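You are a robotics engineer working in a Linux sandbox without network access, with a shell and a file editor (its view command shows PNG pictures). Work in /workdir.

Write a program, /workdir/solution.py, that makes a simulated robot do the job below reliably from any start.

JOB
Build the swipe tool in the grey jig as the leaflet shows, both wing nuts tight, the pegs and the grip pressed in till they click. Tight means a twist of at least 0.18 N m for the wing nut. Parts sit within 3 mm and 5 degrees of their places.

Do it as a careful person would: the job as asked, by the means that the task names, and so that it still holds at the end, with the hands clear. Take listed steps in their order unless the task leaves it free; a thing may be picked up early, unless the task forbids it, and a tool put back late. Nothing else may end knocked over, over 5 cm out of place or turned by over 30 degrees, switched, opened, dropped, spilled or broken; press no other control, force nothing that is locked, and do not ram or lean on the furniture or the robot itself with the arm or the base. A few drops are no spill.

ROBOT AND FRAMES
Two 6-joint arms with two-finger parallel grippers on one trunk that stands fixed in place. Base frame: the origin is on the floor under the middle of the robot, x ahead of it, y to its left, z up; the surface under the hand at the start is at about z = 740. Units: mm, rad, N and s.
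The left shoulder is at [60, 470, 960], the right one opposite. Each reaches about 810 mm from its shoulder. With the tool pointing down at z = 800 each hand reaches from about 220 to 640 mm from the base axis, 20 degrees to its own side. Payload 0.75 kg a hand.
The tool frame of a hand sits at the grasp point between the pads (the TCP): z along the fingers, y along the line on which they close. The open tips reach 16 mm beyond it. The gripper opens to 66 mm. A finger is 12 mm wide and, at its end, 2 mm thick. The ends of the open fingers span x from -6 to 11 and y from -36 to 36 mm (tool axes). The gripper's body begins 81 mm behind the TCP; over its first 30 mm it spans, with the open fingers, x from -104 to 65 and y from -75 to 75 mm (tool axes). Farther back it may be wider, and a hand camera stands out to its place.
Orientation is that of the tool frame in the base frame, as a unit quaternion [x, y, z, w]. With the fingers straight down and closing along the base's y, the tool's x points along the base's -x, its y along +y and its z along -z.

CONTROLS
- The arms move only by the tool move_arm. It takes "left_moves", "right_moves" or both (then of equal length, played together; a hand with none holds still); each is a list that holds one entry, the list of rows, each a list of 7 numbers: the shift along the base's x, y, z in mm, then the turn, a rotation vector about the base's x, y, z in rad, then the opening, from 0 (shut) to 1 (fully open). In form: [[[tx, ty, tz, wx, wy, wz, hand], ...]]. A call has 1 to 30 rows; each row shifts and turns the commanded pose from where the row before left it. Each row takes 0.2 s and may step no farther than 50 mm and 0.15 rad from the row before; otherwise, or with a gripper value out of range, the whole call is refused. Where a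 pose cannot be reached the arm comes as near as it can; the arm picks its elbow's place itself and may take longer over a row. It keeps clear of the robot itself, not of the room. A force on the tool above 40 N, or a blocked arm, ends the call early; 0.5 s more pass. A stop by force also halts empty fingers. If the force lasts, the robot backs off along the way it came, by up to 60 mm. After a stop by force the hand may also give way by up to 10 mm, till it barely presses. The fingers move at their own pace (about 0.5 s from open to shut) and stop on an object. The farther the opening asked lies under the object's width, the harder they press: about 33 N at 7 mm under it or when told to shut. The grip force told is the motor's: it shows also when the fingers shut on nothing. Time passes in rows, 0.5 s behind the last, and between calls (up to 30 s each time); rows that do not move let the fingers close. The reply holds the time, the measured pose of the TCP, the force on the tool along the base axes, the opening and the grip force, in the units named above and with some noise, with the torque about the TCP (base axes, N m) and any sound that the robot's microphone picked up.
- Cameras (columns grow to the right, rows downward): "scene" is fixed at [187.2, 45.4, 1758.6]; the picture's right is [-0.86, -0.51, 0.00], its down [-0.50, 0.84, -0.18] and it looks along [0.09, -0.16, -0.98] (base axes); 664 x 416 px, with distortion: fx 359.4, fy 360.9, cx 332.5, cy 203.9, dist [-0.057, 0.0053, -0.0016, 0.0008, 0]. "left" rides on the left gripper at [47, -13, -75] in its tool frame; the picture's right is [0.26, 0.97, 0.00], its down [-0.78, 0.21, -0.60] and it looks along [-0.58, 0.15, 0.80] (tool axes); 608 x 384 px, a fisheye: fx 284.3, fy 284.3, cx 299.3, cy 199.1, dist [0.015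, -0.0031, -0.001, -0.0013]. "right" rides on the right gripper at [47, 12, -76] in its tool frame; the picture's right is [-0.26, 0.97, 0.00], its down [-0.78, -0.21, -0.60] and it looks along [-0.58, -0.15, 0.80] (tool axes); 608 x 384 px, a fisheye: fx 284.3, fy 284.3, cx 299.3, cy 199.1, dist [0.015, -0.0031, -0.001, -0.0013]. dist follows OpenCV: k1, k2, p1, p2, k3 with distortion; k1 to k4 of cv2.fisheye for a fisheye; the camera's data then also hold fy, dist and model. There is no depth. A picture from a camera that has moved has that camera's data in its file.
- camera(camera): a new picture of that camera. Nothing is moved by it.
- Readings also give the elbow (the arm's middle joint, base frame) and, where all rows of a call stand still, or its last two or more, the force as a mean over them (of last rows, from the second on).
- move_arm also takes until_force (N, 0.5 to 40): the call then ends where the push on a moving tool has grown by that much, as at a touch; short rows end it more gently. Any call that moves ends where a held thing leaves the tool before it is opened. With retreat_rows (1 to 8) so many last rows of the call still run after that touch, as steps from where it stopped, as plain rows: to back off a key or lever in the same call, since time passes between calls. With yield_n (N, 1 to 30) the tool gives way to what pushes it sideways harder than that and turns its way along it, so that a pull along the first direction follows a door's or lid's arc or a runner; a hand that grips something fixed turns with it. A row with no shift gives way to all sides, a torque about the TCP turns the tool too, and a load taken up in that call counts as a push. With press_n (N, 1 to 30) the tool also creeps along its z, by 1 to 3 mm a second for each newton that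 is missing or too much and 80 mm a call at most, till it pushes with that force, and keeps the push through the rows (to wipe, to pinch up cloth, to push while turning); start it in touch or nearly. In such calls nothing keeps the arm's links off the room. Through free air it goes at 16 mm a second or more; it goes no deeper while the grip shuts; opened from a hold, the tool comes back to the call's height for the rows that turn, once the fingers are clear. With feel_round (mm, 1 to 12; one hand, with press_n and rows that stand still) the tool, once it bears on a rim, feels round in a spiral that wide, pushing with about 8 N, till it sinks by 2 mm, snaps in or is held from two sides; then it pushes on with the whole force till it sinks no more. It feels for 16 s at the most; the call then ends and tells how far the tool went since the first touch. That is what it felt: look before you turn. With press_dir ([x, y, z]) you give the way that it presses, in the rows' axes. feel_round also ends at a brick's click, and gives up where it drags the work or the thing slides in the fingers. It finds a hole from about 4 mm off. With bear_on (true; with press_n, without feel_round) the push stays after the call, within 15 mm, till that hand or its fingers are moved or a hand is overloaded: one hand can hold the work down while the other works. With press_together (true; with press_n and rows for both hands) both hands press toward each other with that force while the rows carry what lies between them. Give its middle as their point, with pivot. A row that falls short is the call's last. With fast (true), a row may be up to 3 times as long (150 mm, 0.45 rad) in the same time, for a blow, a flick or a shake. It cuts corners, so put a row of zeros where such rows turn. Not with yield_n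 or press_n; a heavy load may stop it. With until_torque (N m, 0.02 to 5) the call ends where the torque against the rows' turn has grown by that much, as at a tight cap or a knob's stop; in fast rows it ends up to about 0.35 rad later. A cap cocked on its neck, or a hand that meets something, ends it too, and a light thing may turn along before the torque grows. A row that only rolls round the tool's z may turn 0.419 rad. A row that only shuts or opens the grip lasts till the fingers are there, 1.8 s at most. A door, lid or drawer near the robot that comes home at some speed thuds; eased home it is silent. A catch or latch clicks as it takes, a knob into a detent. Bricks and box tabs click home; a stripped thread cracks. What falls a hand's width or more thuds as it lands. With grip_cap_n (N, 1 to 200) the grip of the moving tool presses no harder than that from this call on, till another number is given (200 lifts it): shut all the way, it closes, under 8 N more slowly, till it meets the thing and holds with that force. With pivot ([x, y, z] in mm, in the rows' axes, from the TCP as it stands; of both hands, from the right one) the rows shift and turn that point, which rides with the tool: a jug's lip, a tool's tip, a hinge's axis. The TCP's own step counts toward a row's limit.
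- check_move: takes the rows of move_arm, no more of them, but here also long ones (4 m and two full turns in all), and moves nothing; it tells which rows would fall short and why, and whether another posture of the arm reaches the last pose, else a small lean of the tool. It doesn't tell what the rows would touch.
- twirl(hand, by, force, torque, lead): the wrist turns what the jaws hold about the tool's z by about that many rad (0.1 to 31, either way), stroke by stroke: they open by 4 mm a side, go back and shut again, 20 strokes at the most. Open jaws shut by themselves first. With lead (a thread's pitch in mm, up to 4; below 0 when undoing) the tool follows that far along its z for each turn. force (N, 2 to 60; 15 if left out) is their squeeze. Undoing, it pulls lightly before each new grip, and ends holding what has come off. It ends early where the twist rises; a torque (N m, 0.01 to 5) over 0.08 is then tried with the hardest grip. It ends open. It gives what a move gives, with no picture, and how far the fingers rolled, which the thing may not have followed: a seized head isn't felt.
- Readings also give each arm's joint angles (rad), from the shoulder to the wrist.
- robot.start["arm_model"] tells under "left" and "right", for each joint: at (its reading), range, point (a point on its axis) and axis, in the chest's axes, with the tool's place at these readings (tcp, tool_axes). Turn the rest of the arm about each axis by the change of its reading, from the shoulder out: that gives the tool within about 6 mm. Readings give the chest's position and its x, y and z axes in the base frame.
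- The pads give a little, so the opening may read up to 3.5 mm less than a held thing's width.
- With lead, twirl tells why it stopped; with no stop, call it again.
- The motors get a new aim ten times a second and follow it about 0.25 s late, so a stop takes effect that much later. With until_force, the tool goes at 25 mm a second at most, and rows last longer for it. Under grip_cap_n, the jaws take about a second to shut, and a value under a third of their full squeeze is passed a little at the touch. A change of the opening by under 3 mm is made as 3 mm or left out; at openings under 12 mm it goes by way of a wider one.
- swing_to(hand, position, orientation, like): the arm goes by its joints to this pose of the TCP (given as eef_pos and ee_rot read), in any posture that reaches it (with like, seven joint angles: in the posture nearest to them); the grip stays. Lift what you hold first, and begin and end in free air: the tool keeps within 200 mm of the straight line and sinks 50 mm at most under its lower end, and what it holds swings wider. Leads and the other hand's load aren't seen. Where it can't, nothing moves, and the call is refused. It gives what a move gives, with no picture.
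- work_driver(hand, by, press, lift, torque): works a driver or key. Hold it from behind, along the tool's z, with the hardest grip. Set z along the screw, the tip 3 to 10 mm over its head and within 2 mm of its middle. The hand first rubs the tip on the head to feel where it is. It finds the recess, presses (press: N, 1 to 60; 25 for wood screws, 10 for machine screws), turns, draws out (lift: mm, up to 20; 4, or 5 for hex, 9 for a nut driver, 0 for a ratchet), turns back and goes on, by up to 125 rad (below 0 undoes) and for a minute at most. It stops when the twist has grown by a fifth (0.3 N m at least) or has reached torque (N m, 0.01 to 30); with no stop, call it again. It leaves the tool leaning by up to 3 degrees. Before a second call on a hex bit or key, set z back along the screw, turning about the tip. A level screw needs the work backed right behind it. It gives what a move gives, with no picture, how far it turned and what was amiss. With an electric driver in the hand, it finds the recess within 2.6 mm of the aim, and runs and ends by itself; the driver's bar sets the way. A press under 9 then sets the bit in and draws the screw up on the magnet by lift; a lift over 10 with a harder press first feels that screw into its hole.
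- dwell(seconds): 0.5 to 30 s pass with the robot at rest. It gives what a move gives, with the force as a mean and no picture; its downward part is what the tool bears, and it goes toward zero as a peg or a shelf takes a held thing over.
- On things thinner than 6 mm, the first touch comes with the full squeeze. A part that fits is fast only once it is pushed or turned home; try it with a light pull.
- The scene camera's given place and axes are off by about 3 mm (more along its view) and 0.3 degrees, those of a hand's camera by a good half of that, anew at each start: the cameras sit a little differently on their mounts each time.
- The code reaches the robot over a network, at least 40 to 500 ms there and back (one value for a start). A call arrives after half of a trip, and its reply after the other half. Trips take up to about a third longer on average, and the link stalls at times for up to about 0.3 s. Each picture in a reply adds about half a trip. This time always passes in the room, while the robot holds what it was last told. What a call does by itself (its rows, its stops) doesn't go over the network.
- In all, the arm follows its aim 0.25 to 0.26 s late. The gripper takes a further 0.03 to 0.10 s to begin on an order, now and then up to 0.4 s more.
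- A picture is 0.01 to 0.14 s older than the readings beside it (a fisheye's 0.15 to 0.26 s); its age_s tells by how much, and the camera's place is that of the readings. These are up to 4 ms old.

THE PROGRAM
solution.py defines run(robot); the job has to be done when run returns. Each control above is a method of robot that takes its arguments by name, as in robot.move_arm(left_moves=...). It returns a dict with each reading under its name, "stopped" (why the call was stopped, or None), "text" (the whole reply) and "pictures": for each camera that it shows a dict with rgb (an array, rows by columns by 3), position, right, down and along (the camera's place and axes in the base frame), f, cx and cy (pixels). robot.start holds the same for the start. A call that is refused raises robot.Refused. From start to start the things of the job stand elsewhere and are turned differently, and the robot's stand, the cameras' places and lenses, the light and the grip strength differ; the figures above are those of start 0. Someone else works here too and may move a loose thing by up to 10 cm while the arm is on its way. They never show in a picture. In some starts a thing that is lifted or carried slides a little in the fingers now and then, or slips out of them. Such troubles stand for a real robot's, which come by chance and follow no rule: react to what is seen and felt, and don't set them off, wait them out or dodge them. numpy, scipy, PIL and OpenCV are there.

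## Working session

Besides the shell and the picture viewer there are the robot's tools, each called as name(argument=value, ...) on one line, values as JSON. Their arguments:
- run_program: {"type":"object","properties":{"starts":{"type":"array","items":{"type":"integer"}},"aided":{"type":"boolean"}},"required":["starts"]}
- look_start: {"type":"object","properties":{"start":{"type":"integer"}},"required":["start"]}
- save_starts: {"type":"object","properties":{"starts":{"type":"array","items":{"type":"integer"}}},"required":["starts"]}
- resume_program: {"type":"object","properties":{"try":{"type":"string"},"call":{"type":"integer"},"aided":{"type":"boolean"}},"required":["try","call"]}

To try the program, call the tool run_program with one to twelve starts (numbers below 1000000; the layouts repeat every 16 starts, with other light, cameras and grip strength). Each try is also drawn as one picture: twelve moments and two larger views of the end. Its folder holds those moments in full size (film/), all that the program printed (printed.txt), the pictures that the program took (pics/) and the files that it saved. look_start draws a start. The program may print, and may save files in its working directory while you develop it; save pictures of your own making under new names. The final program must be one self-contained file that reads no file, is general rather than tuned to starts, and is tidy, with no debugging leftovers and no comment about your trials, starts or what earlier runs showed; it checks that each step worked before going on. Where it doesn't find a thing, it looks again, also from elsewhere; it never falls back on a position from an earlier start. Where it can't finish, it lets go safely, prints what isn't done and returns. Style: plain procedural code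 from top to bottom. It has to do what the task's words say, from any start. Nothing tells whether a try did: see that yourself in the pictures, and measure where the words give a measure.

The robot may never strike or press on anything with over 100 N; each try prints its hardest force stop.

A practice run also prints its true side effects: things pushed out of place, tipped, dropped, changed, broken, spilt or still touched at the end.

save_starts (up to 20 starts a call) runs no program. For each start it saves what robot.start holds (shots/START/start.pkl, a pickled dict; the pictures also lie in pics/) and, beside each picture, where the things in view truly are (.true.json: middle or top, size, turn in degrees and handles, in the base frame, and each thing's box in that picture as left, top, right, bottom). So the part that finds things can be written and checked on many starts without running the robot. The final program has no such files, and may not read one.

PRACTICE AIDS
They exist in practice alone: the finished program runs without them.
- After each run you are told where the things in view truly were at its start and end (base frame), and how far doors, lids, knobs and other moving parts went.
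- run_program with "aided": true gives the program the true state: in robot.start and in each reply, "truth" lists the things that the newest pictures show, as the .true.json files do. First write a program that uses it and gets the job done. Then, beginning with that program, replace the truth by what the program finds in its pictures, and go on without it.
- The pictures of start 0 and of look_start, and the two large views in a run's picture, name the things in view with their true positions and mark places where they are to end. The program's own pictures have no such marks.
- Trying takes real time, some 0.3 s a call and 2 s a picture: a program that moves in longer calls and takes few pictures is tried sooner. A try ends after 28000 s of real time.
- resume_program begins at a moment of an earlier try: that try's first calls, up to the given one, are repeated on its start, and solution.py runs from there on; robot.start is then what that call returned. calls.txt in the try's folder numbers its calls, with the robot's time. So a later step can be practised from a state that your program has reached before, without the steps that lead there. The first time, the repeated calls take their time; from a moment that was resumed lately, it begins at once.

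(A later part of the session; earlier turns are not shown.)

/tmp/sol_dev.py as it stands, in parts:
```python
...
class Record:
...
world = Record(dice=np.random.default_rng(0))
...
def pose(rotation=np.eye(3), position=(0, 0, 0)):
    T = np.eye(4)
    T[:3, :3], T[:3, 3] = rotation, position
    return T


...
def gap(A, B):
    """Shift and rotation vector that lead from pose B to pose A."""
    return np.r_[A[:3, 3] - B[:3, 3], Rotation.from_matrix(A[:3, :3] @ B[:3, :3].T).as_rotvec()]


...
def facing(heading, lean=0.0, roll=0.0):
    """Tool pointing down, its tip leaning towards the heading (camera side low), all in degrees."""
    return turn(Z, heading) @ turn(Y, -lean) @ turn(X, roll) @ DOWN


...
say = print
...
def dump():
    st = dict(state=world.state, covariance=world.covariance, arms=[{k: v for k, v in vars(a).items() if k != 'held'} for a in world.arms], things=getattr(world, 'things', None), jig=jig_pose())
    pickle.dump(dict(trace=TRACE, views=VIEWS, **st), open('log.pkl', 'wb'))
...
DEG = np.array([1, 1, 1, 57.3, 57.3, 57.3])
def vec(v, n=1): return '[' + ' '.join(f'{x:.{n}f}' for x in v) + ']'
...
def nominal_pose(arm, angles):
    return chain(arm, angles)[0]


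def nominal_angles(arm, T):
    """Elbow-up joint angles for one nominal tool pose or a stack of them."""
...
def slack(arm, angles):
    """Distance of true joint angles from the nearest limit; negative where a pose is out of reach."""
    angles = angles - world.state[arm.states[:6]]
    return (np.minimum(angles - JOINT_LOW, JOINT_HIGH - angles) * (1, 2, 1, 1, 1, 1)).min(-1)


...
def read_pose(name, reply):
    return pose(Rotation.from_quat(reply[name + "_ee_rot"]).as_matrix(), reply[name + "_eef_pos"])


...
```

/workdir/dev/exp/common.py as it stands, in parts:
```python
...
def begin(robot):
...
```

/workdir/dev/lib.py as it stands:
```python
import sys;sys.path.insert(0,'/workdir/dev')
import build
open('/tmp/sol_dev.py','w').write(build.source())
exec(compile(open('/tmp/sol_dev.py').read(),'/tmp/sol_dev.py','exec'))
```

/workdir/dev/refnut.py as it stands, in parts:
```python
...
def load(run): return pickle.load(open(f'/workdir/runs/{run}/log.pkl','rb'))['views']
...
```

```bash
cd /workdir/dev && cat > /tmp/t.py <<'E'
exec(open('/workdir/dev/lib.py').read())
import glob
for f in ['027_start3','027_start0']:
    L=pickle.load(open(f'/workdir/runs/{f}/log.pkl','rb'))
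    tr=L['trace']; A={a['name']:Record(**a) for a in L['arms']}
    print(f,A['right'].upper,A['right'].fore,A['right'].hand)
    last=-9
    for k,t in enumerate(tr):
        r=t['reply']; a=A[t['arm']]
        T=read_pose(t['arm'],r); d=gap(t['command'],T)
        if np.linalg.norm(d[:3])>22 or r['stopped']:
            if k-last>3 or r['stopped']:
                print(k,t['arm'][0],vec(d[:3],0),'tcp',vec(T[:3,3],0),'wrist',vec(T[:3,3]-a.hand*T[:3,2],0),'x',vec(T[:3,0],2),'q',vec(t['reading'],2),(r['stopped'] or '')[:60], vec(r[t['arm']+'_wrist_force'],0))
            last=k
E
python3 /tmp/t.py; grep -n "" /workdir/runs/027_start0/debug.txt | sed -n 62,130p | cut -c1-200
```

```text
027_start3 305.8771158488322 299.9768324387735 199.72325853540426
5 l [1 -4 23] tcp [412 -13 842] wrist [321 29 1015] x [0.81 -0.31 0.50] q [-1.04 0.92 1.11 0.44 0.72 2.21]  [9 -17 -5]
17 r [-4 11 26] tcp [431 -51 834] wrist [375 -111 1016] x [0.53 -0.84 -0.12] q [0.85 0.81 1.31 -0.02 0.60 -1.24]  [8 8 -4]
28 r [2 1 24] tcp [563 -178 876] wrist [542 -175 1075] x [-0.83 -0.56 -0.08] q [0.55 1.06 0.62 -0.07 1.38 -0.03]  [16 11 -2]
38 l [3 -1 23] tcp [549 143 865] wrist [501 175 1057] x [-0.81 0.51 -0.29] q [-0.59 0.92 0.95 -0.00 0.98 -0.02]  [12 -8 -3]
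67 r [-26 -13 4] tcp [318 -285 793] wrist [288 -301 990] x [-0.68 -0.71 -0.16] q [0.64 0.40 2.16 -0.07 0.41 -0.11]  [8 4 -5]
75 l [-16 -18 3] tcp [483 248 806] wrist [391 221 981] x [-0.08 0.99 0.11] q [-0.65 0.71 1.63 0.74 0.61 0.30]  [10 -8 -5]
83 l [-16 -168 -43] tcp [531 149 870] wrist [430 170 1041] x [-0.50 0.77 -0.39] q [-0.68 0.76 1.30 0.41 0.63 -0.04]  [-9 8 1]
95 l [6 -6 35] tcp [511 -15 803] wrist [507 103 964] x [0.03 -0.81 0.59] q [-0.69 1.26 0.60 -0.59 0.92 -2.01]  [0 -0 -7]
112 l [7 -5 21] tcp [475 178 803] wrist [389 180 983] x [0.90 0.11 0.43] q [-0.72 0.77 1.52 0.53 0.57 1.90]  [0 1 -7]
127 l [6 -5 32] tcp [494 -15 803] wrist [491 71 983] x [0.02 -0.90 0.43] q [-0.75 1.29 0.48 -0.36 1.07 -2.22]  [9 -8 -7]
141 l [7 -6 34] tcp [492 -17 804] wrist [491 68 985] x [0.02 -0.90 0.43] q [-0.75 1.30 0.46 -0.35 1.09 -2.22]  [2 -2 -8]
158 l [4 -5 23] tcp [478 122 802] wrist [378 123 974] x [0.86 0.09 0.50] q [-0.83 0.87 1.36 0.65 0.64 1.75]  [4 -2 -8]
176 l [5 -6 34] tcp [496 -15 808] wrist [488 89 978] x [0.03 -0.85 0.52] q [-0.73 1.22 0.65 -0.48 0.92 -2.11]  [1 -2 -8]
186 r [-29 41 -12] tcp [332 -262 799] wrist [226 -240 966] x [0.79 -0.27 0.54] q [0.95 0.48 2.17 -1.19 0.57 -0.83]  [4 3 -0]
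210 r [-39 52 -103] tcp [349 -279 776] wrist [366 -225 967] x [0.97 -0.26 -0.01] q [0.67 0.70 1.73 -0.19 0.96 -2.08] stopped in row 12 (right hand): the force on the tool passed [0 -0 6]
218 r [-27 15 -28] tcp [323 -245 803] wrist [216 -248 971] x [0.84 -0.08 0.53] q [0.96 0.44 2.21 -1.32 0.46 -0.90]  [6 6 -6]
027_start0 305.83451407583146 300.004899959984 199.8163406731291
5 l [0 -3 23] tcp [370 -56 842] wrist [279 -12 1015] x [0.78 -0.36 0.50] q [-1.15 0.98 0.99 0.47 0.81 2.17]  [8 -17 -4]
18 r [-3 12 20] tcp [384 -114 836] wrist [335 -179 1018] x [0.45 -0.87 -0.19] q [0.81 0.60 1.68 0.11 0.44 -1.29]  [10 9 -5]
39 l [3 -2 22] tcp [498 98 862] wrist [457 124 1056] x [-0.78 0.57 -0.24] q [-0.72 0.91 0.98 0.05 1.01 -0.11]  [16 -14 -2]
82 l [12 -161 -39] tcp [450 93 857] wrist [357 109 1033] x [-0.64 0.66 -0.39] q [-0.88 0.75 1.35 0.49 0.72 -0.45]  [-7 10 1]
98 l [7 -4 34] tcp [454 -62 796] wrist [457 44 966] x [0.05 -0.85 0.53] q [-0.82 1.29 0.55 -0.48 0.94 -2.22]  [7 -8 -7]
126 l [8 -4 34] tcp [438 -65 794] wrist [442 24 972] x [0.06 -0.89 0.44] q [-0.86 1.30 0.50 -0.37 1.02 -2.35]  [1 -2 -8]
144 l [30 -100 -42] tcp [415 31 860] wrist [338 60 1042] x [-0.33 0.90 -0.28] q [-0.98 0.82 1.19 0.34 0.81 0.01]  [-8 12 1]
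156 l [6 -7 36] tcp [439 -65 791] wrist [441 28 968] x [0.05 -0.88 0.47] q [-0.86 1.29 0.55 -0.38 0.97 -2.31]  [1 -1 -8]
172 l [5 -7 34] tcp [438 -66 795] wrist [440 29 971] x [0.05 -0.88 0.47] q [-0.86 1.28 0.55 -0.39 0.97 -2.31]  [-1 1 -7]
185 r [2 -0 1] tcp [317 -282 768] wrist [326 -185 942] x [0.02 -0.87 0.48] q [0.82 0.76 1.74 -0.35 1.08 -0.52] stopped in row 1 (right hand): the held thing left the tool; [0 -2 4]
223 r [7 3 24] tcp [444 -116 832] wrist [454 -141 1030] x [-0.16 0.98 0.13] q [0.70 0.90 1.09 0.14 1.12 2.05]  [1 2 -8]
253 r [7 4 23] tcp [445 -117 823] wrist [429 -156 1018] x [0.60 0.78 0.20] q [0.71 0.82 1.27 0.12 0.87 2.85]  [0 1 -7]
277 r [7 4 24] tcp [443 -120 818] wrist [429 -158 1013] x [0.60 0.78 0.20] q [0.70 0.83 1.28 0.13 0.86 2.84]  [1 1 -6]
302 r [7 5 23] tcp [443 -120 817] wrist [427 -158 1012] x [0.60 0.78 0.20] q [0.71 0.83 1.29 0.12 0.84 2.85]  [0 0 -8]
327 r [7 4 23] tcp [442 -120 814] wrist [428 -158 1009] x [0.60 0.78 0.19] q [0.70 0.83 1.28 0.13 0.85 2.85]  [1 1 -7]
353 r [8 4 24] tcp [444 -118 814] wrist [429 -157 1009] x [0.59 0.78 0.20] q [0.70 0.84 1.28 0.13 0.85 2.84]  [1 0 -8]
379 r [6 4 24] tcp [446 -118 814] wrist [430 -157 1009] x [0.60 0.77 0.20] q [0.70 0.84 1.27 0.13 0.85 2.85]  [0 0 -7]
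390 r [6 5 25] tcp [437 -109 810] wrist [422 -99 1009] x [0.80 -0.59 0.09] q [0.80 0.95 1.07 -0.10 1.11 -1.67]  [-0 0 -7]
401 r [6 5 24] tcp [445 -115 813] wrist [454 -128 1012] x [-0.61 0.79 0.08] q [0.72 0.95 1.05 0.09 1.13 1.59]  [1 1 -7]
407 r [-4 -30 -4] tcp [280 -297 799] wrist [242 -383 975] x [-0.54 0.80 0.27] q [0.45 0.29 2.46 1.56 0.31 -0.01]  [8 3 -5]
411 r [-12 -7 -21] tcp [278 -323 784] wrist [225 -395 963] x [0.49 0.75 0.45] q [0.43 0.32 2.53 2.05 0.25 0.56]  [1 0 2]
450 r [-15 -19 -152] tcp [284 -310 770] wrist [270 -316 969] x [-0.61 -0.79 -0.07] q [0.63 0.43 2.25 -0.04 0.38 -0.24] stopped in row 20 (right hand): the force on the tool passed [-2 -2 0]
459 r [-7 -21 -4] tcp [287 -317 777] wrist [285 -314 977] x [-0.83 0.55 -0.02] q [0.61 0.43 2.20 -0.04 0.52 1.23]  [2 1 5]
525 r [-3 -22 -2] tcp [370 -132 770] wrist [378 -140 970] x [-0.66 -0.75 -0.01] q [0.80 0.84 1.43 0.08 0.87 -0.09]  [1 2 6]
545 r [1 -16 16] tcp [374 -135 800] wrist [383 -141 1000] x [-0.64 -0.77 0.00] q [0.79 0.79 1.40 0.07 0.95 -0.12]  [-1 0 -7]
562 r [-2 -22 -2] tcp [368 -128 770] wrist [376 -136 970] x [-0.50 -0.86 -0.01] q [0.81 0.85 1.42 0.07 0.87 -0.28]  [-2 -2 8]
584 r [2 -16 24] tcp [365 -147 792] wrist [391 -122 988] x [-0.76 0.65 0.02] q [0.81 0.86 1.31 0.01 1.15 1.51] stopped in row 3 (right hand): the held thing left the tool; [2 2 -0]
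62:== checkpoint s2 call 278 t=669.9 cpu=93
63:#284 v103 locate wing nut r [-117 -217 -0] n 3 match 0.19 merit 3.5 moved [-0 0 -0] tilt 90 true[-0 -0 1] tilt 90
64:#284 v103 == first wing nut [-117 -217 -1] loose  
65:#284 v103 plan r cost 3.4  lean 30>60 at [0 0 13] final
66:#288 v104   hover share 0.65 match 0.28 [0.5 0.3 -0.2 -0.5 -0.1 -0.0] true[-1 -0 1] tilt 90
67:   at grasp [-1.43 -1.57  0.95 -0.34  0.32  0.3 ]
68:Trying again: the right arm was stopped: stopped in row 1 (right hand): the held thing left the tool; the commanded pose is now the measured one.
69:#300 v107 locate wing nut r [-116 -217 -1] n 3 match 0.04 merit 0.9 moved [-5 -10 1] tilt 60 true[1 -11 2] tilt 0
70:#324 v119 locate wing nut r [-120 -237 1] n 3 match 0.27 merit 5.1 moved [-0 0 -0] tilt 2 true[-0 -0 1] tilt 0
71:#324 v119 == first wing nut [-120 -237 1] loose  
72:#324 v119 plan r cost 0.3  lean 3>5 at [0 0 13] final
73:#328 v120   hover share 0.56 match 0.19 [-0.0 -0.2 0.1 0.0 0.1 0.3] true[-0 -0 1] tilt 0
74:   at grasp [-0.68 -0.22  0.41  0.27  0.03  0.16]
75:   width 30.8 of 32
76:#334 v121   hand 0.61 0.23 2.5 [-0.1 -0.0 -0.0 0.1 0.8 -0.1] (2.7)  true[-1 -0 0] tilt 0
77:#336 v122   hand 0.79 0.24 2.6 [-0.2 -0.1 -0.0 0.2 0.5 -0.0] (2.5) cal true[-0 -0 -0] tilt 1
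78:#340 v123   hand 0.75 0.26 2.8 [-0.1 -0.1 -0.1 0.3 1.2 -0.1] (2.8) cal true[-1 0 -1] tilt 1
79:#343 v123   over (0, 0) err 0.3 [0.1 0.0 25.8] tilt 0.3 yaw -79.9 F [-1 1 4] true[-1 -0 0] tilt 1
80:#346 v124   hand 0.73 0.23 2.5 [-0.8 -0.1 -0.3 0.2 -2.2 0.1] (2.3) cal true[-1 -0 -0] tilt 3
81:#346 v124   over down err 0.0 [0.1 -0.5 18.5] tilt 3.3 yaw -80.2 F [2 0 5] true[-1 -0 -0] tilt 3
82:#347 v124   over release err 0.0 [0.2 -0.5 17.1] tilt 3.3 yaw -80.2 F [1 1 5] true[-0 -0 -0] tilt 0
83:#356 v127 locate wing nut r [0 -36 26] n 3 match 0.23 merit 4.2 moved [-0 0 -0] tilt 0 true[-0 -0 0] tilt 0
84:#356 v127 == first wing nut [0 -36 26] engaged h 16.6 
85:#380 v127   stroke r lean 10 roll 0 lead 105 span 330/330 w 11.8>11.8 off 1.5 z -1.5..-0.2 tq -10 -10 -8 6 5 2 4 1 10 9 12 8 1 1 9 -9 2
86:      nut match 0.24 z 14.2 turned 287+48 cal true[0 -0 2] tilt 0
87:#405 v128   stroke r lean 10 roll 0 lead 80 span 330/330 w 12.2>11.8 off 1.4 z -1.3..-0.2 tq -8 -2 -4 4 5 -0 0 5 4 10 9 6 15 -5 -4 0 -6
88:      nut match 0.23 z 13.0 turned 312+5 cal true[-0 -0 2] tilt 0
89:#431 v129   stroke r lean 10 roll 0 lead 37 span 330/330 w 11.8>11.8 off 1.5 z -2.3..-1.0 tq -10 3 -1 6 4 4 -2 4 3 9 10 5 6 2 -3 -4 -1
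90:      nut match 0.23 z 11.6 turned 355+5 cal true[0 1 2] tilt 0
91:#457 v130   stroke r lean 10 roll 0 lead 37 span 330/330 w 11.8>11.8 off 2.0 z -3.1..-1.9 tq -7 -7 -3 5 3 5 1 4 7 5 -4 12 11 1 -3 -1 -5
92:      nut match 0.25 z 10.8 turned 355+5 cal true[0 -0 2] tilt 0
93:#484 v131   stroke r lean 10 roll 0 lead 37 span 330/330 w 11.8>11.8 off 1.4 z -2.5..-1.1 tq -12 -7 -4 6 5 1 -1 -1 3 14 8 10 9 13 10 -4 -0
94:      nut match 0.23 z 9.9 turned 355+4 cal true[-0 1 2] tilt 0
95:#511 v132   stroke r lean 10 roll 0 lead 36 span 330/330 w 11.8>11.8 off 1.0 z -1.8..-0.9 tq -5 -7 -4 1 -3 -2 3 1 9 0 15 11 13 -2 -0 -0 -3
96:      nut match 0.22 z 9.0 turned 356+6 cal true[0 0 2] tilt 0
97:#523 v133   stroke r lean 10 roll 0 lead 38 span 60/330 w 11.8>12.0 off 0.6 z -0.6..-0.5 tq -7 6 45
98:      nut match 0.24 z 9.2 turned 84-2 cal true[-0 -1 2] tilt 0
99:#535 v134   stroke r lean 0 roll 0 lead 60 span 16/85 w 12.0>12.5 off 0.8 z -0.4..-0.3 tq 30 45
100:      nut match 0.24 z 9.5 turned 18-9 cal true[-1 0 1] tilt 0
101:== checkpoint s3 call 538 t=1159.2 cpu=120
102:#545 v138 locate wing nut r [-168 -232 -14] n 3 match 0.20 merit 3.9 moved [-0 0 0] tilt 85 true[0 -0 -0] tilt 90
103:#545 v138 == second wing nut [-168 -232 -14] loose  
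104:#545 v138 plan r cost 2.3  lean 25>60 at [0 0 13] final
105:#551 v139   hover share 0.53 match 0.23 [-0.5 -0.2 -0.1 0.4 -0.1 0.6] true[0 -0 -0] tilt 90
106:   at grasp [ 2.03  0.54 27.06  0.13 -0.17 -0.52]
107:   width 0.0 of 32
108:Trying again: the fingers have not got the wing nut properly.
109:#567 v142 locate wing nut r [-169 -232 -14] n 3 match 0.20 merit 3.9 moved [1 0 1] tilt 90 true[-0 -0 -1] tilt 90
110:#567 v142 == second wing nut [-168 -232 -13] loose  
111:#567 v142 plan r cost 3.7  lean 35>55 at [0 0 13] final
112:#573 v143   hover share 0.57 match 0.26 [-0.5 -0.0 -0.1 0.3 -0.2 -0.2] true[0 -0 -0] tilt 90
113:   at grasp [ 3.15  4.16 73.45 -0.31  0.29  0.56]
114:   width 0.0 of 32
115:Trying again: the fingers have not got the wing nut properly.
116:#589 v146 locate wing nut r [-169 -232 -14] n 3 match 0.20 merit 4.0 moved [1 0 1] tilt 94 true[-0 -1 -1] tilt 90
117:#589 v146 == second wing nut [-168 -232 -13] loose  
118:#589 v146 plan r cost 6.3  lean 6>0 at [0 0 13] stage [-70 -62 -2]
119:#594 v147   hover share 0.59 match 0.14 [-0.7 0.0 -0.1 -0.1 0.1 -0.0] true[0 -1 -1] tilt 90
120:Trying again: the right arm was stopped: stopped in row 20 (right hand): the force on the tool passed its limit at 40 N (the readings are from after the stop); the commanded pose is now the measur
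121:#608 v150 locate wing nut r [-169 -232 -13] n 3 match 0.22 merit 4.3 moved [1 -0 -2] tilt 90 true[-0 -1 0] tilt 90
122:#608 v150 == second wing nut [-168 -232 -14] loose  
123:#608 v150 plan r cost 4.7 loose lean 0>0 at [2 -0 9] stage [-71 -60 -2]
124:#613 v151   hover share 0.55 match 0.17 [-0.4 -0.1 -0.1 0.2 -0.2 1.2] true[-0 -0 1] tilt 90
125:   at grasp [-0.55  0.29  0.76 -0.42 -0.03 -0.25]
126:   width 10.8 of 19.9
127:   put [15.73 -9.03  0.97 -0.22 -0.06 -0.45]
128:#632 v154 locate wing nut r [-55 -69 -1] n 3 match 0.19 merit 3.8 moved [4 -2 -1] tilt 93 true[-0 0 -0] tilt 90
129:#632 v154 == second wing nut [-51 -71 -3] loose  
130:#632 v154 plan r cost 8.8 loose lean 0>0 at [2 -1 9] stage [-71 -60 -2]
```

```bash
cd /workdir/dev && cat > tr.py <<'E'
import sys
exec(open('/workdir/dev/lib.py').read())
L=pickle.load(open(f'/workdir/runs/{sys.argv[1]}/log.pkl','rb'))
tr=L['trace']
for rng in sys.argv[2:]:
    a,b=map(int,rng.split(':'))
    for k in range(a,b):
        t=tr[k]; r=t['reply']; n=t['arm']; T=read_pose(n,r)
        print(k,n[0],len(t['rows']),'eef',vec(T[:3,3]),'cmd-',vec(gap(t['command'],T)*DEG,0),'true',vec(t['tool'][:3,3]),'q',vec(t['reading'],2),'aim-',vec(1e3*(t['aim']-t['reading']),0),'F',vec(r[n+'_wrist_force'],0),'w',r[n+'_width'],(r['stopped'] or '')[:20])
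    print()
E
python3 tr.py 027_start0 405:413 443:451 474:486 519:527
```

```text
405 r 29 eef [283.8 -308.9 797.2] cmd- [4 1 3 1 -1 -0] true [281.6 -311.7 794.3] q [0.48 0.35 2.24 0.41 0.54 -1.61] aim- [-7 -5 11 14 -17 -16] F [-6 -4 3] w 66.0 
406 r 3 eef [284.3 -308.6 797.2] cmd- [3 1 3 1 -1 -0] true [282.2 -311.4 794.3] q [0.48 0.35 2.24 0.40 0.54 -1.61] aim- [-7 -7 13 15 -17 -18] F [-6 -2 1] w 43.0 
407 r 30 eef [280.5 -297.0 799.0] cmd- [-4 -30 -4 11 21 -59] true [273.7 -294.0 796.0] q [0.45 0.29 2.46 1.56 0.31 -0.01] aim- [-10 -7 81 419 -84 666] F [8 3 -5] w 43.0 
408 r 13 eef [276.1 -325.3 791.2] cmd- [1 -2 3 0 -1 -0] true [270.8 -320.4 789.1] q [0.44 0.27 2.55 2.00 0.21 0.64] aim- [-4 14 -4 -22 10 8] F [7 2 -4] w 43.0 
409 r 5 eef [279.8 -324.2 783.0] cmd- [-7 -3 -9 -0 1 0] true [274.2 -319.0 780.9] q [0.43 0.32 2.53 2.10 0.24 0.52] aim- [7 39 10 154 18 -149] F [2 -0 1] w 43.0 
410 r 5 eef [280.6 -322.4 784.2] cmd- [-11 -6 -18 -1 1 0] true [274.9 -317.1 782.1] q [0.43 0.32 2.53 2.13 0.24 0.50] aim- [8 76 18 245 36 -246] F [1 2 3] w 43.0 
411 r 5 eef [277.9 -322.8 784.4] cmd- [-12 -7 -21 -1 1 0] true [272.1 -317.8 782.3] q [0.43 0.32 2.53 2.05 0.25 0.56] aim- [7 93 24 326 46 -334] F [1 0 2] w 43.0 
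412 r 5 eef [277.1 -324.6 785.5] cmd- [-12 -7 -22 -2 1 0] true [271.3 -319.4 783.4] q [0.42 0.31 2.54 2.09 0.25 0.52] aim- [11 99 18 300 41 -302] F [1 1 2] w 43.0 

443 r 13 eef [281.0 -309.0 929.2] cmd- [-16 -18 -144 2 1 1] true [285.6 -313.4 929.1] q [0.67 -0.02 2.07 -0.07 1.03 -0.18] aim- [-17 344 227 44 -609 -68] F [1 0 5] w 42.5 
444 r 5 eef [283.9 -313.5 916.3] cmd- [-16 -17 -144 2 1 1] true [288.3 -317.7 916.2] q [0.66 0.00 2.09 -0.08 0.99 -0.17] aim- [-3 376 204 37 -618 -64] F [2 1 4] w 42.5 
445 r 5 eef [277.4 -305.8 906.8] cmd- [-16 -18 -144 2 1 1] true [281.2 -310.1 906.0] q [0.66 0.01 2.12 -0.02 0.93 -0.24] aim- [-3 402 188 120 -622 -164] F [2 0 5] w 42.5 
446 r 5 eef [276.3 -305.8 905.6] cmd- [-16 -17 -143 2 2 1] true [280.2 -310.0 904.9] q [0.66 0.01 2.13 -0.02 0.93 -0.23] aim- [-6 401 183 127 -616 -167] F [-0 -1 3] w 42.5 
447 r 5 eef [276.8 -305.3 906.3] cmd- [-16 -18 -144 2 1 1] true [280.6 -309.6 905.5] q [0.66 0.01 2.12 -0.02 0.94 -0.24] aim- [-4 400 186 125 -617 -168] F [0 1 5] w 42.5 
448 r 5 eef [276.4 -304.8 905.6] cmd- [-16 -18 -143 2 1 1] true [280.2 -309.0 904.8] q [0.66 0.01 2.12 -0.02 0.93 -0.23] aim- [-5 399 184 124 -614 -171] F [2 2 5] w 42.5 
449 r 5 eef [276.8 -305.3 906.2] cmd- [-16 -18 -144 2 2 1] true [280.6 -309.6 905.4] q [0.66 0.01 2.12 -0.02 0.93 -0.24] aim- [-5 400 186 127 -617 -169] F [1 0 5] w 42.5 
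450 r 20 eef [284.2 -309.9 769.7] cmd- [-15 -19 -152 2 2 0] true [284.5 -310.2 768.2] q [0.63 0.43 2.25 -0.04 0.38 -0.24] aim- [25 -16 53 149 -64 -163] F [-2 -2 0] w 42.5 stopped in row 20 (r

474 r 29 eef [417.8 -166.0 796.3] cmd- [-4 -20 -1 -1 2 -2] true [417.4 -166.4 793.9] q [0.69 0.73 1.55 0.04 0.67 -0.03] aim- [45 -5 3 43 14 -41] F [-3 -3 2] w 65.8 
475 r 14 eef [406.8 -175.3 793.0] cmd- [-2 -18 2 2 1 -2] true [409.8 -175.7 792.9] q [0.78 0.78 1.46 -0.21 0.89 1.34] aim- [34 -23 29 71 -58 -53] F [-5 -6 2] w 65.8 
476 r 30 eef [399.4 -150.6 800.5] cmd- [-0 -19 2 -2 -1 -2] true [398.1 -154.0 795.8] q [0.66 0.78 1.44 0.30 0.89 -1.40] aim- [27 4 -3 -7 -30 11] F [-10 -7 2] w 65.8 
477 r 3 eef [400.5 -150.6 800.7] cmd- [-2 -19 2 -2 -1 -2] true [399.3 -154.2 796.0] q [0.65 0.78 1.44 0.30 0.89 -1.40] aim- [29 4 -3 -10 -28 17] F [-5 -4 1] w 25.8 
478 r 13 eef [390.4 -153.0 803.8] cmd- [-2 -18 1 0 -3 -2] true [392.3 -156.4 801.1] q [0.74 0.81 1.35 0.07 1.04 -2.60] aim- [6 -21 52 12 -103 0] F [-8 -7 1] w 25.8 
479 r 5 eef [393.7 -146.5 801.2] cmd- [-6 -19 -2 0 -2 -2] true [395.3 -149.7 798.4] q [0.74 0.82 1.35 0.07 1.01 -2.60] aim- [3 -0 61 5 -103 2] F [1 0 4] w 25.8 
480 r 5 eef [391.0 -146.1 791.1] cmd- [-5 -20 -2 0 -2 -2] true [392.2 -148.9 788.3] q [0.75 0.81 1.40 0.08 0.93 -2.60] aim- [1 2 61 5 -105 -1] F [0 -0 3] w 25.8 
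481 r 5 eef [391.2 -146.8 790.0] cmd- [-6 -20 -1 0 -2 -2] true [392.3 -149.7 787.1] q [0.75 0.81 1.41 0.08 0.92 -2.60] aim- [2 0 61 4 -104 1] F [-2 -2 3] w 25.8 
482 r 5 eef [391.3 -147.2 789.8] cmd- [-6 -20 -1 1 -2 -2] true [392.5 -150.1 787.0] q [0.75 0.81 1.41 0.08 0.92 -2.60] aim- [1 -2 64 8 -109 -2] F [3 3 4] w 25.8 
483 r 5 eef [391.1 -147.0 790.4] cmd- [-6 -20 -1 0 -2 -3] true [392.2 -149.8 787.6] q [0.75 0.81 1.41 0.08 0.91 -2.60] aim- [2 2 60 6 -103 6] F [2 1 5] w 25.8 
484 r 5 eef [391.1 -147.9 790.5] cmd- [-6 -19 -1 1 -2 -2] true [392.3 -150.7 787.7] q [0.75 0.81 1.41 0.07 0.91 -2.59] aim- [2 3 59 10 -105 -4] F [3 2 4] w 25.8 
485 r 4 eef [391.3 -147.6 770.6] cmd- [-6 -19 -2 1 -2 -2] true [392.2 -150.2 767.8] q [0.75 0.85 1.42 0.08 0.87 -2.60] aim- [2 -38 53 7 -56 1] F [2 2 4] w 25.8 

519 r 5 eef [377.9 -132.4 793.3] cmd- [-6 -20 -2 -1 2 -2] true [379.2 -134.8 790.5] q [0.79 0.80 1.42 0.06 0.89 -0.10] aim- [0 13 5 17 5 -6] F [1 2 5] w 27.0 
520 r 5 eef [372.8 -134.5 787.0] cmd- [-6 -19 -2 -1 2 -2] true [374.1 -137.1 784.1] q [0.80 0.81 1.43 0.07 0.90 -0.10] aim- [-1 15 1 19 7 -12] F [2 2 4] w 27.0 
521 r 5 eef [372.1 -134.5 784.9] cmd- [-5 -19 -0 -1 1 -2] true [373.4 -137.4 782.0] q [0.80 0.81 1.42 0.07 0.91 -0.10] aim- [0 11 3 16 2 -9] F [-2 -3 2] w 27.0 
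522 r 5 eef [373.7 -133.6 786.9] cmd- [-6 -20 -2 -1 2 -3] true [375.0 -136.4 784.1] q [0.80 0.81 1.42 0.07 0.90 -0.10] aim- [0 14 3 19 5 -8] F [2 1 4] w 27.0 
523 r 5 eef [373.2 -134.0 786.6] cmd- [-6 -19 -2 -1 2 -3] true [374.5 -136.8 783.8] q [0.80 0.81 1.42 0.07 0.91 -0.10] aim- [-0 13 5 21 1 -10] F [2 1 5] w 27.0 
524 r 4 eef [373.0 -133.8 770.3] cmd- [-6 -20 -2 -1 2 -2] true [374.1 -136.5 767.4] q [0.80 0.84 1.43 0.07 0.87 -0.10] aim- [-1 -20 -0 20 41 -11] F [2 1 8] w 26.8 
525 r 7 eef [370.1 -131.5 770.5] cmd- [-3 -22 -2 -1 2 -2] true [371.2 -134.2 767.6] q [0.80 0.84 1.43 0.08 0.87 -0.09] aim- [-7 -19 -2 14 42 -13] F [1 2 6] w 10.2 
526 r 4 eef [370.4 -135.5 801.1] cmd- [0 -14 15 0 -0 -2] true [372.1 -138.4 798.4] q [0.80 0.78 1.42 0.06 0.94 -0.08] aim- [1 -6 -5 21 3 -18] F [0 0 -8] w 10.0 
```

```bash
cd /workdir/dev && cat > /tmp/t.py <<'E'
exec(open('/workdir/dev/lib.py').read())
import re,collections
for f in ['027_start0','027_start3']:
    L=pickle.load(open(f'/workdir/runs/{f}/log.pkl','rb'))
    C=collections.Counter()
    for k,t in enumerate(L['trace']):
        for line in t['reply']['text'].splitlines():
            if not re.match(r'(left|right|chest|time)[_ ]',line): C[line[:200]]+=1
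    print(C, L['trace'][0]['reply'].keys())
E
python3 /tmp/t.py; python3 tr.py 027_start0 183:192 413:420 | cut -c1-170; sed -n 548,556p /workdir/runs/027_start0/calls.txt | cut -c1-250
```

```text
Counter({'stops so far: 1, the hardest at 40 N': 275, 'stopped in row 1 (right hand): the held thing left the tool; the commanded pose is now the measured one': 1, 'stopped in row 20 (right hand): the force on the tool passed its limit at 40 N (the readings are from after the stop); the commanded pose is now the measured one': 1, 'stopped in row 3 (right hand): the held thing left the tool; the commanded pose is now the measured one': 1}) dict_keys(['stopped', 'text', 'time_s', 'left_eef_pos', 'left_ee_rot', 'left_wrist_force', 'left_torque', 'left_width', 'left_grip_force', 'left_joint angles', 'left_elbow', 'right_eef_pos', 'right_ee_rot', 'right_wrist_force', 'right_torque', 'right_width', 'right_grip_force', 'right_joint angles', 'right_elbow', "right joints allow a turn about the tool's z of", 'chest position', 'chest axes', 'truth'])
Counter({'stops so far: 1, the hardest at 45 N': 74, 'stopped in row 12 (right hand): the force on the tool passed its limit at 45 N (the readings are from after the stop); the commanded pose is now the measured one': 1}) dict_keys(['stopped', 'text', 'time_s', 'left_eef_pos', 'left_ee_rot', 'left_wrist_force', 'left_torque', 'left_width', 'left_grip_force', 'left_joint angles', 'left_elbow', 'right_eef_pos', 'right_ee_rot', 'right_wrist_force', 'right_torque', 'right_width', 'right_grip_force', 'right_joint angles', 'right_elbow', "right joints allow a turn about the tool's z of", 'chest position', 'chest axes', 'truth'])
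183 r 5 eef [320.6 -281.4 781.5] cmd- [-1 -0 2 0 -1 0] true [328.1 -282.6 783.0] q [0.81 0.72 1.74 -0.33 1.11 -0.54] aim- [3 -1 1 -4 5 8] F [1 1 4] w 43.0 
184 r 3 eef [319.4 -282.9 767.4] cmd- [0 1 1 0 -1 -0] true [326.9 -283.9 768.8] q [0.81 0.76 1.74 -0.34 1.08 -0.52] aim- [1 -38 -1 6 34 -7] F [-4 -3 7] w 43.0 
185 r 7 eef [317.3 -281.5 767.5] cmd- [2 -0 1 1 -1 -1] true [324.9 -282.4 768.9] q [0.82 0.76 1.74 -0.35 1.08 -0.52] aim- [-8 -36 -5 9 34 -7] F [0 -2 4] w 7.5 stopped in 
186 r 3 eef [316.5 -280.5 768.1] cmd- [2 1 4 1 -1 0] true [324.0 -281.5 769.5] q [0.82 0.76 1.74 -0.34 1.08 -0.53] aim- [-2 2 1 -4 -2 1] F [-3 -3 1] w 18.2 
187 r 4 eef [314.0 -281.6 799.0] cmd- [4 5 11 2 -1 1] true [321.7 -283.0 800.7] q [0.82 0.68 1.74 -0.32 1.17 -0.56] aim- [2 -12 1 -7 -3 -2] F [2 -0 -7] w 18.2 
188 r 3 eef [313.7 -280.7 800.5] cmd- [4 4 10 2 -1 0] true [321.4 -282.1 802.2] q [0.82 0.67 1.74 -0.32 1.17 -0.56] aim- [-1 -10 3 -8 -8 0] F [-0 -3 -7] w 66.0 
189 r 14 eef [333.8 -298.5 795.3] cmd- [3 0 8 1 -1 -0] true [333.0 -298.8 793.6] q [0.53 0.41 2.14 0.10 0.42 -0.09] aim- [1 -3 -0 -7 -4 -2] F [9 6 -6] w 66.0 
190 r 15 eef [325.5 -301.5 795.6] cmd- [3 2 4 -0 -1 0] true [327.8 -301.9 795.2] q [0.64 0.43 2.10 -0.21 0.56 1.40] aim- [5 7 -9 -10 14 16] F [-5 -5 1] w 66.0 
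191 r 28 eef [335.2 -288.7 797.7] cmd- [4 1 4 1 -1 0] true [333.1 -291.4 794.7] q [0.46 0.46 2.04 0.36 0.61 -1.50] aim- [-6 -3 6 20 -12 -26] F [-7 -2 1] w 66.0 

413 r 5 eef [276.8 -323.4 786.3] cmd- [-12 -8 -23 -1 1 0] true [271.1 -318.5 784.1] q [0.43 0.30 2.54 2.03 0.24 0.58] aim- [5 102 24 352 47 -356] F [1 0 2] w 43.0 
414 r 5 eef [277.9 -325.1 785.5] cmd- [-13 -7 -22 -1 1 1] true [272.2 -320.0 783.4] q [0.42 0.31 2.54 2.06 0.24 0.55] aim- [7 98 23 314 47 -325] F [2 1 3] w 43.0 
415 r 5 eef [277.7 -325.2 785.4] cmd- [-12 -7 -49 -1 1 1] true [272.0 -320.1 783.3] q [0.42 0.31 2.54 2.07 0.24 0.55] aim- [7 97 22 308 46 -321] F [2 1 2] w 43.0 
416 r 7 eef [275.4 -324.3 784.9] cmd- [-10 -8 -48 -1 1 0] true [269.7 -319.4 782.8] q [0.43 0.31 2.54 2.04 0.24 0.58] aim- [2 98 22 342 47 -354] F [1 1 -1] w 0.0 
417 r 3 eef [276.3 -324.5 785.1] cmd- [-11 -8 -48 -1 1 1] true [270.6 -319.4 783.0] q [0.43 0.31 2.54 2.07 0.24 0.54] aim- [1 98 20 303 47 -317] F [-0 2 3] w 11.0 
418 r 5 eef [284.7 -314.1 869.5] cmd- [-6 -6 -43 -1 -0 0] true [280.9 -314.1 865.9] q [0.43 -0.06 2.45 0.69 0.38 1.99] aim- [3 178 75 561 -148 -600] F [-1 3 -7] w 11.0 
419 r 3 eef [285.3 -314.2 870.5] cmd- [-6 -6 -44 -1 -0 0] true [281.5 -314.2 866.9] q [0.43 -0.06 2.45 0.70 0.39 1.98] aim- [7 180 77 556 -153 -590] F [0 4 -6] w 65.5 

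548 1192.0 s move_arm
549 1193.5 s move_arm
550 1195.0 s move_arm
551 1195.2 s camera
552 1196.8 s move_arm
553 1198.5 s move_arm
554 1200.2 s move_arm
555 1201.9 s move_arm
556 1202.7 s move_arm
```

```bash
cd /workdir/dev && python3 tr.py 027_start0 450:464 | cut -c1-170; python3 - <<'E'
import pickle,glob
s=pickle.load(open(sorted(glob.glob('/workdir/shots/*/start.pkl'))[0],'rb'))
print(s['arm_model']['right'])
E
```

```text
450 r 20 eef [284.2 -309.9 769.7] cmd- [-15 -19 -152 2 2 0] true [284.5 -310.2 768.2] q [0.63 0.43 2.25 -0.04 0.38 -0.24] aim- [25 -16 53 149 -64 -163] F [-2 -2 0] w 42.5
451 r 3 eef [284.5 -309.8 769.8] cmd- [-3 -20 -2 -1 1 -3] true [284.8 -310.0 768.3] q [0.63 0.43 2.25 -0.05 0.38 -0.24] aim- [-1 0 -0 6 1 -5] F [2 1 1] w 53.5 
452 r 4 eef [281.5 -306.7 802.0] cmd- [1 -17 3 -0 0 -2] true [282.8 -308.1 800.7] q [0.64 0.31 2.24 -0.02 0.51 -0.26] aim- [-3 -11 1 4 6 -2] F [-0 -0 -9] w 53.5 
453 r 3 eef [281.3 -306.0 802.3] cmd- [1 -17 3 -1 0 -2] true [282.5 -307.4 800.9] q [0.64 0.31 2.24 -0.02 0.51 -0.27] aim- [-2 -10 2 -4 6 5] F [-1 -1 -8] w 65.5 
454 r 5 eef [276.1 -316.2 794.2] cmd- [-3 -20 1 -0 1 -2] true [275.6 -316.1 792.6] q [0.61 0.28 2.36 0.05 0.32 -0.02] aim- [-12 -9 -6 49 17 -75] F [8 5 -6] w 65.5 
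455 r 15 eef [272.6 -314.4 796.7] cmd- [-2 -18 -2 2 1 -2] true [276.5 -314.4 796.7] q [0.76 0.34 2.25 -0.32 0.58 1.58] aim- [-18 -23 36 64 -69 -79] F [-5 -6 2] w 65.5 
456 r 30 eef [279.7 -315.9 800.8] cmd- [-2 -20 -1 -2 -0 -2] true [277.1 -318.9 797.8] q [0.44 0.32 2.27 0.45 0.55 -1.65] aim- [33 16 -16 -38 -24 32] F [-3 -0 1] w 65.5 
457 r 3 eef [280.2 -315.6 801.1] cmd- [-2 -20 -2 -2 -0 -3] true [277.6 -318.5 798.1] q [0.44 0.32 2.27 0.46 0.55 -1.67] aim- [36 16 -16 -45 -25 45] F [1 0 1] w 26.5 
458 r 26 eef [280.9 -312.0 787.8] cmd- [-2 -19 -1 2 1 -3] true [282.6 -313.9 786.5] q [0.63 0.39 2.20 -0.03 0.55 1.22] aim- [-33 -1 6 116 -14 -130] F [-6 -5 2] w 26.5 
459 r 5 eef [286.7 -316.9 776.9] cmd- [-7 -21 -4 2 2 -2] true [288.1 -318.5 775.6] q [0.61 0.43 2.20 -0.04 0.52 1.23] aim- [-6 6 14 119 -29 -136] F [2 1 5] w 26.5 
460 r 5 eef [280.0 -310.7 773.5] cmd- [-6 -21 -4 1 2 -2] true [280.5 -312.5 771.8] q [0.60 0.43 2.21 0.07 0.49 1.10] aim- [-4 10 9 119 -19 -132] F [1 0 4] w 26.5 
461 r 5 eef [279.2 -310.4 772.6] cmd- [-6 -21 -3 1 2 -2] true [279.7 -312.1 770.9] q [0.61 0.43 2.22 0.06 0.48 1.10] aim- [-7 8 9 130 -17 -150] F [1 0 4] w 26.5 
462 r 3 eef [279.3 -310.2 758.0] cmd- [-6 -21 -4 1 2 -2] true [279.4 -311.5 756.3] q [0.61 0.49 2.22 0.07 0.43 1.09] aim- [-8 -46 8 122 37 -144] F [1 1 5] w 26.5 
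463 r 7 eef [279.0 -310.1 757.2] cmd- [-6 -21 -3 2 2 -2] true [279.1 -311.3 755.5] q [0.61 0.49 2.22 0.07 0.42 1.09] aim- [-10 -48 7 125 42 -145] F [-2 -1 4] w 10.8 

{'at': [0.68347, 0.02042, 0.0, 1.66504, 0.00209, 1.46887, 0.67928], 'range': [[-3.05433, 3.05433], [-1.81514, 1.22173], [0.0, 0.0], [0.03491, 3.10669], [-3.05433, 3.05433], [-1.8326, 2.19911], [-3.05433, 3.05433]], 'point': [[60.0, -470.0, -48.0], [60.0, -470.0, 0.0], [60.0, -470.0, 0.0], [110.9, -428.5, 298.7], [265.0, -303.0, 275.8], [342.0, -240.3, 264.4], [340.8, -241.0, 159.6]], 'axis': [[0.0, 0.0, 1.0], [-0.6315, 0.7753, 0.0], [0.0, 0.0, 0.0], [-0.6315, 0.7753, 0.0], [0.7702, 0.6274, -0.1145], [-0.6314, 0.7755, 0.0021], [-0.0112, -0.0065, -0.9999]], 'slides': [False, False, False, False, False, False, False], 'tcp': [339.8, -241.6, 64.6], 'tool_axes': [[-0.9999, -0.0031, 0.0105], [-0.0032, 1.0, -0.0065], [-0.0104, -0.0065, -0.9999]]}
```

View /workdir/runs/027_start3/film.png

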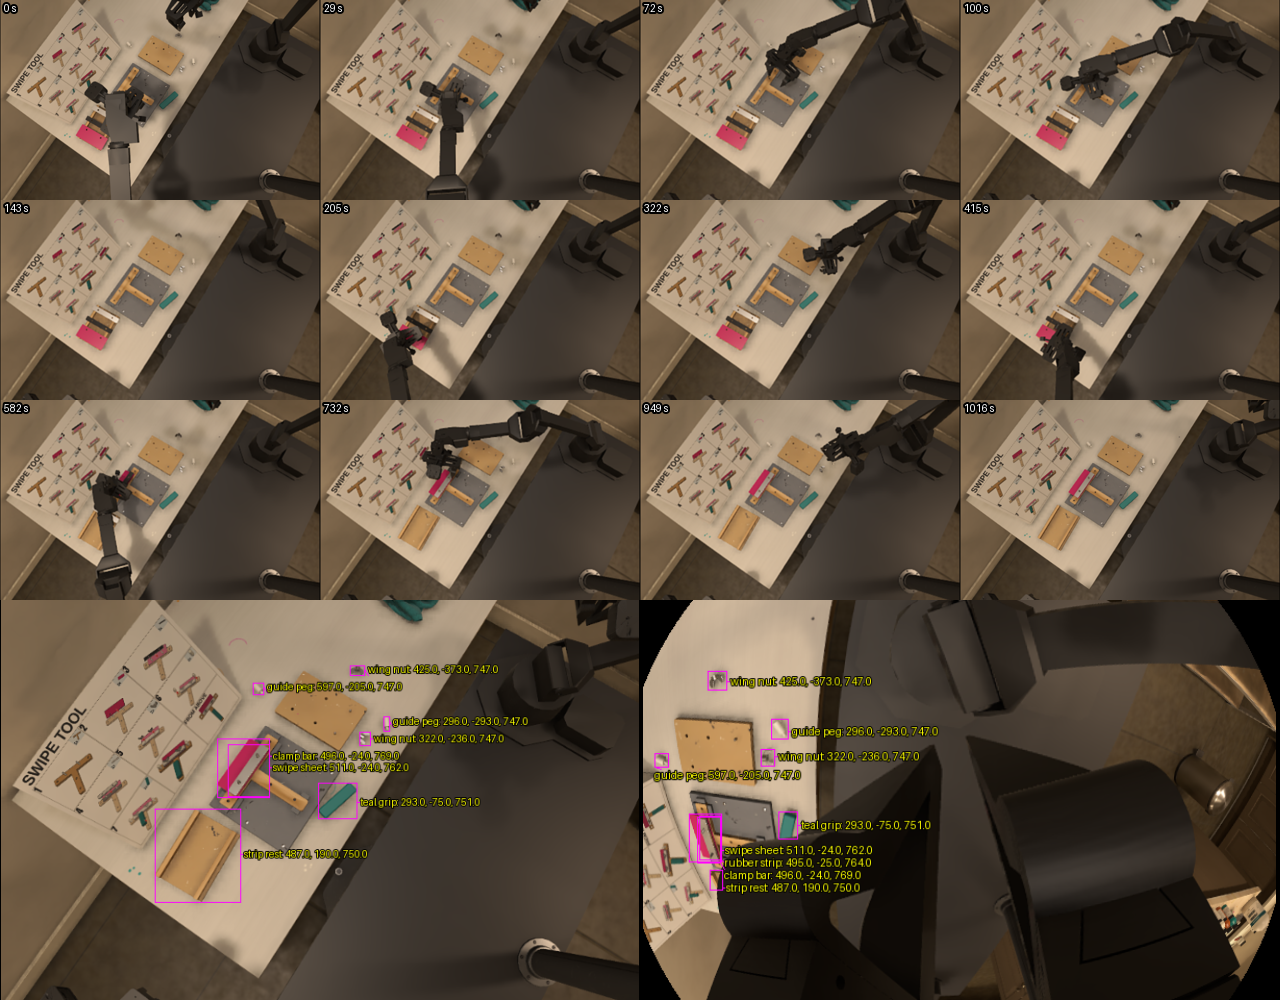

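```bash
cd /workdir/dev && cat > exp/probe.py <<'E'
@guarded
def run(robot):
    begin(robot)
    out=[]
    dice=np.random.default_rng(1)
    def ask(arm, q):
        here=nominal_pose(arm, arm.reading); rows=[]
        for s in np.arange(1,21)/20:
            T=nominal_pose(arm, arm.reading+(q-arm.reading)*s); rows.append([*map(float,gap(T,here)),1.0]); here=T
        r=robot.check_move(**{arm.name+'_moves':[rows]})
        out.append((arm.name,arm.reading.copy(),q,{k:v for k,v in r.items() if k not in('pictures','truth')}))
        return r
    arm=world.arms[1]
    for q in ([1.08,0.54,2.28,-1.85,0.55,-0.54],[0.43,0.42,2.56,2.35,0.29,0.25]):
        r=ask(arm,np.array(q)); say(r.keys()); say(r['text'])
    t0=time.time()
    while len(out)<500:
        arm=world.arms[len(out)%2]
        T=pose(facing(dice.uniform(0,360),dice.uniform(-55,55),dice.uniform(-25,25)),(dice.uniform(230,480),arm.side*dice.uniform(-100,480),dice.uniform(748,830)))
        q=nominal_angles(arm,T)
        if slack(arm,q)>-0.1: ask(arm,q)
    pickle.dump(out,open('probe.pkl','wb'))
E
python3 build.py probe
```

```text
1975 lines
```

run_program(starts=[3])

```text
start 3: the program ran to its end; ended at 154 s after 500 calls; force stops 0; side effects: none; picture: runs/028_start3/film.png
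truly, at the start (base frame, mm): swipe sheet middle [483.0, 240.0, 761.0], turned 4.0 degrees; rubber strip middle [488.0, 180.0, 761.0], turned 4.0 degrees; clamp bar middle [492.0, 127.0, 763.0], turned 4.0 degrees; wing nut middle [322.0, -236.0, 747.0], turned -84.0 degrees; wing nut middle [425.0, -373.0, 747.0], turned -155.0 degrees; guide peg middle [597.0, -205.0, 747.0], turned -14.0 degrees; guide peg middle [296.0, -293.0, 747.0], turned -52.0 degrees; teal grip middle [293.0, -75.0, 751.0], turned 165.0 degrees; swipe paddle middle [428.0, -25.0, 768.0], turned -90.0 degrees; strip rest middle [487.0, 190.0, 750.0], turned -86.0 degrees; parts block middle [440.0, -240.0, 750.0], turned -90.0 degrees; leaflet middle [704.0, 46.0, 873.0], turned -87.0 degrees
truly, at the end (base frame, mm): swipe sheet middle [483.0, 240.0, 761.0], turned 4.0 degrees; rubber strip middle [488.0, 180.0, 761.0], turned 4.0 degrees; clamp bar middle [492.0, 127.0, 763.0], turned 4.0 degrees; wing nut middle [322.0, -236.0, 747.0], turned -84.0 degrees; wing nut middle [425.0, -373.0, 747.0], turned -155.0 degrees; guide peg middle [597.0, -205.0, 747.0], turned -14.0 degrees; guide peg middle [296.0, -293.0, 747.0], turned -52.0 degrees; teal grip middle [293.0, -75.0, 751.0], turned 165.0 degrees; swipe paddle middle [428.0, -25.0, 768.0], turned -90.0 degrees; strip rest middle [487.0, 190.0, 750.0], turned -86.0 degrees; parts block middle [440.0, -240.0, 750.0], turned -90.0 degrees; leaflet middle [704.0, 46.0, 873.0], turned -87.0 degrees
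dict_keys(['stopped', 'text', 'right hand would fall short', 'pictures'])
right hand would fall short: row 19, 20 (row 19: the arm would meet the robot's body; short by 18.0 mm and 0.14 rad; no clear posture reaches the last pose from here; it does with the tool turned by [-0.122, 0.506, -0.017] rad about the base axes)
dict_keys(['stopped', 'text', 'right hand would fall short', 'pictures'])
right hand would fall short: row 20 (row 20: the arm would meet the robot's body; short by 21.0 mm and 0.087 rad; no clear posture reaches the last pose from here; it does with the tool turned by [0.14, 0.209, 0.105] rad about the base axes)
```

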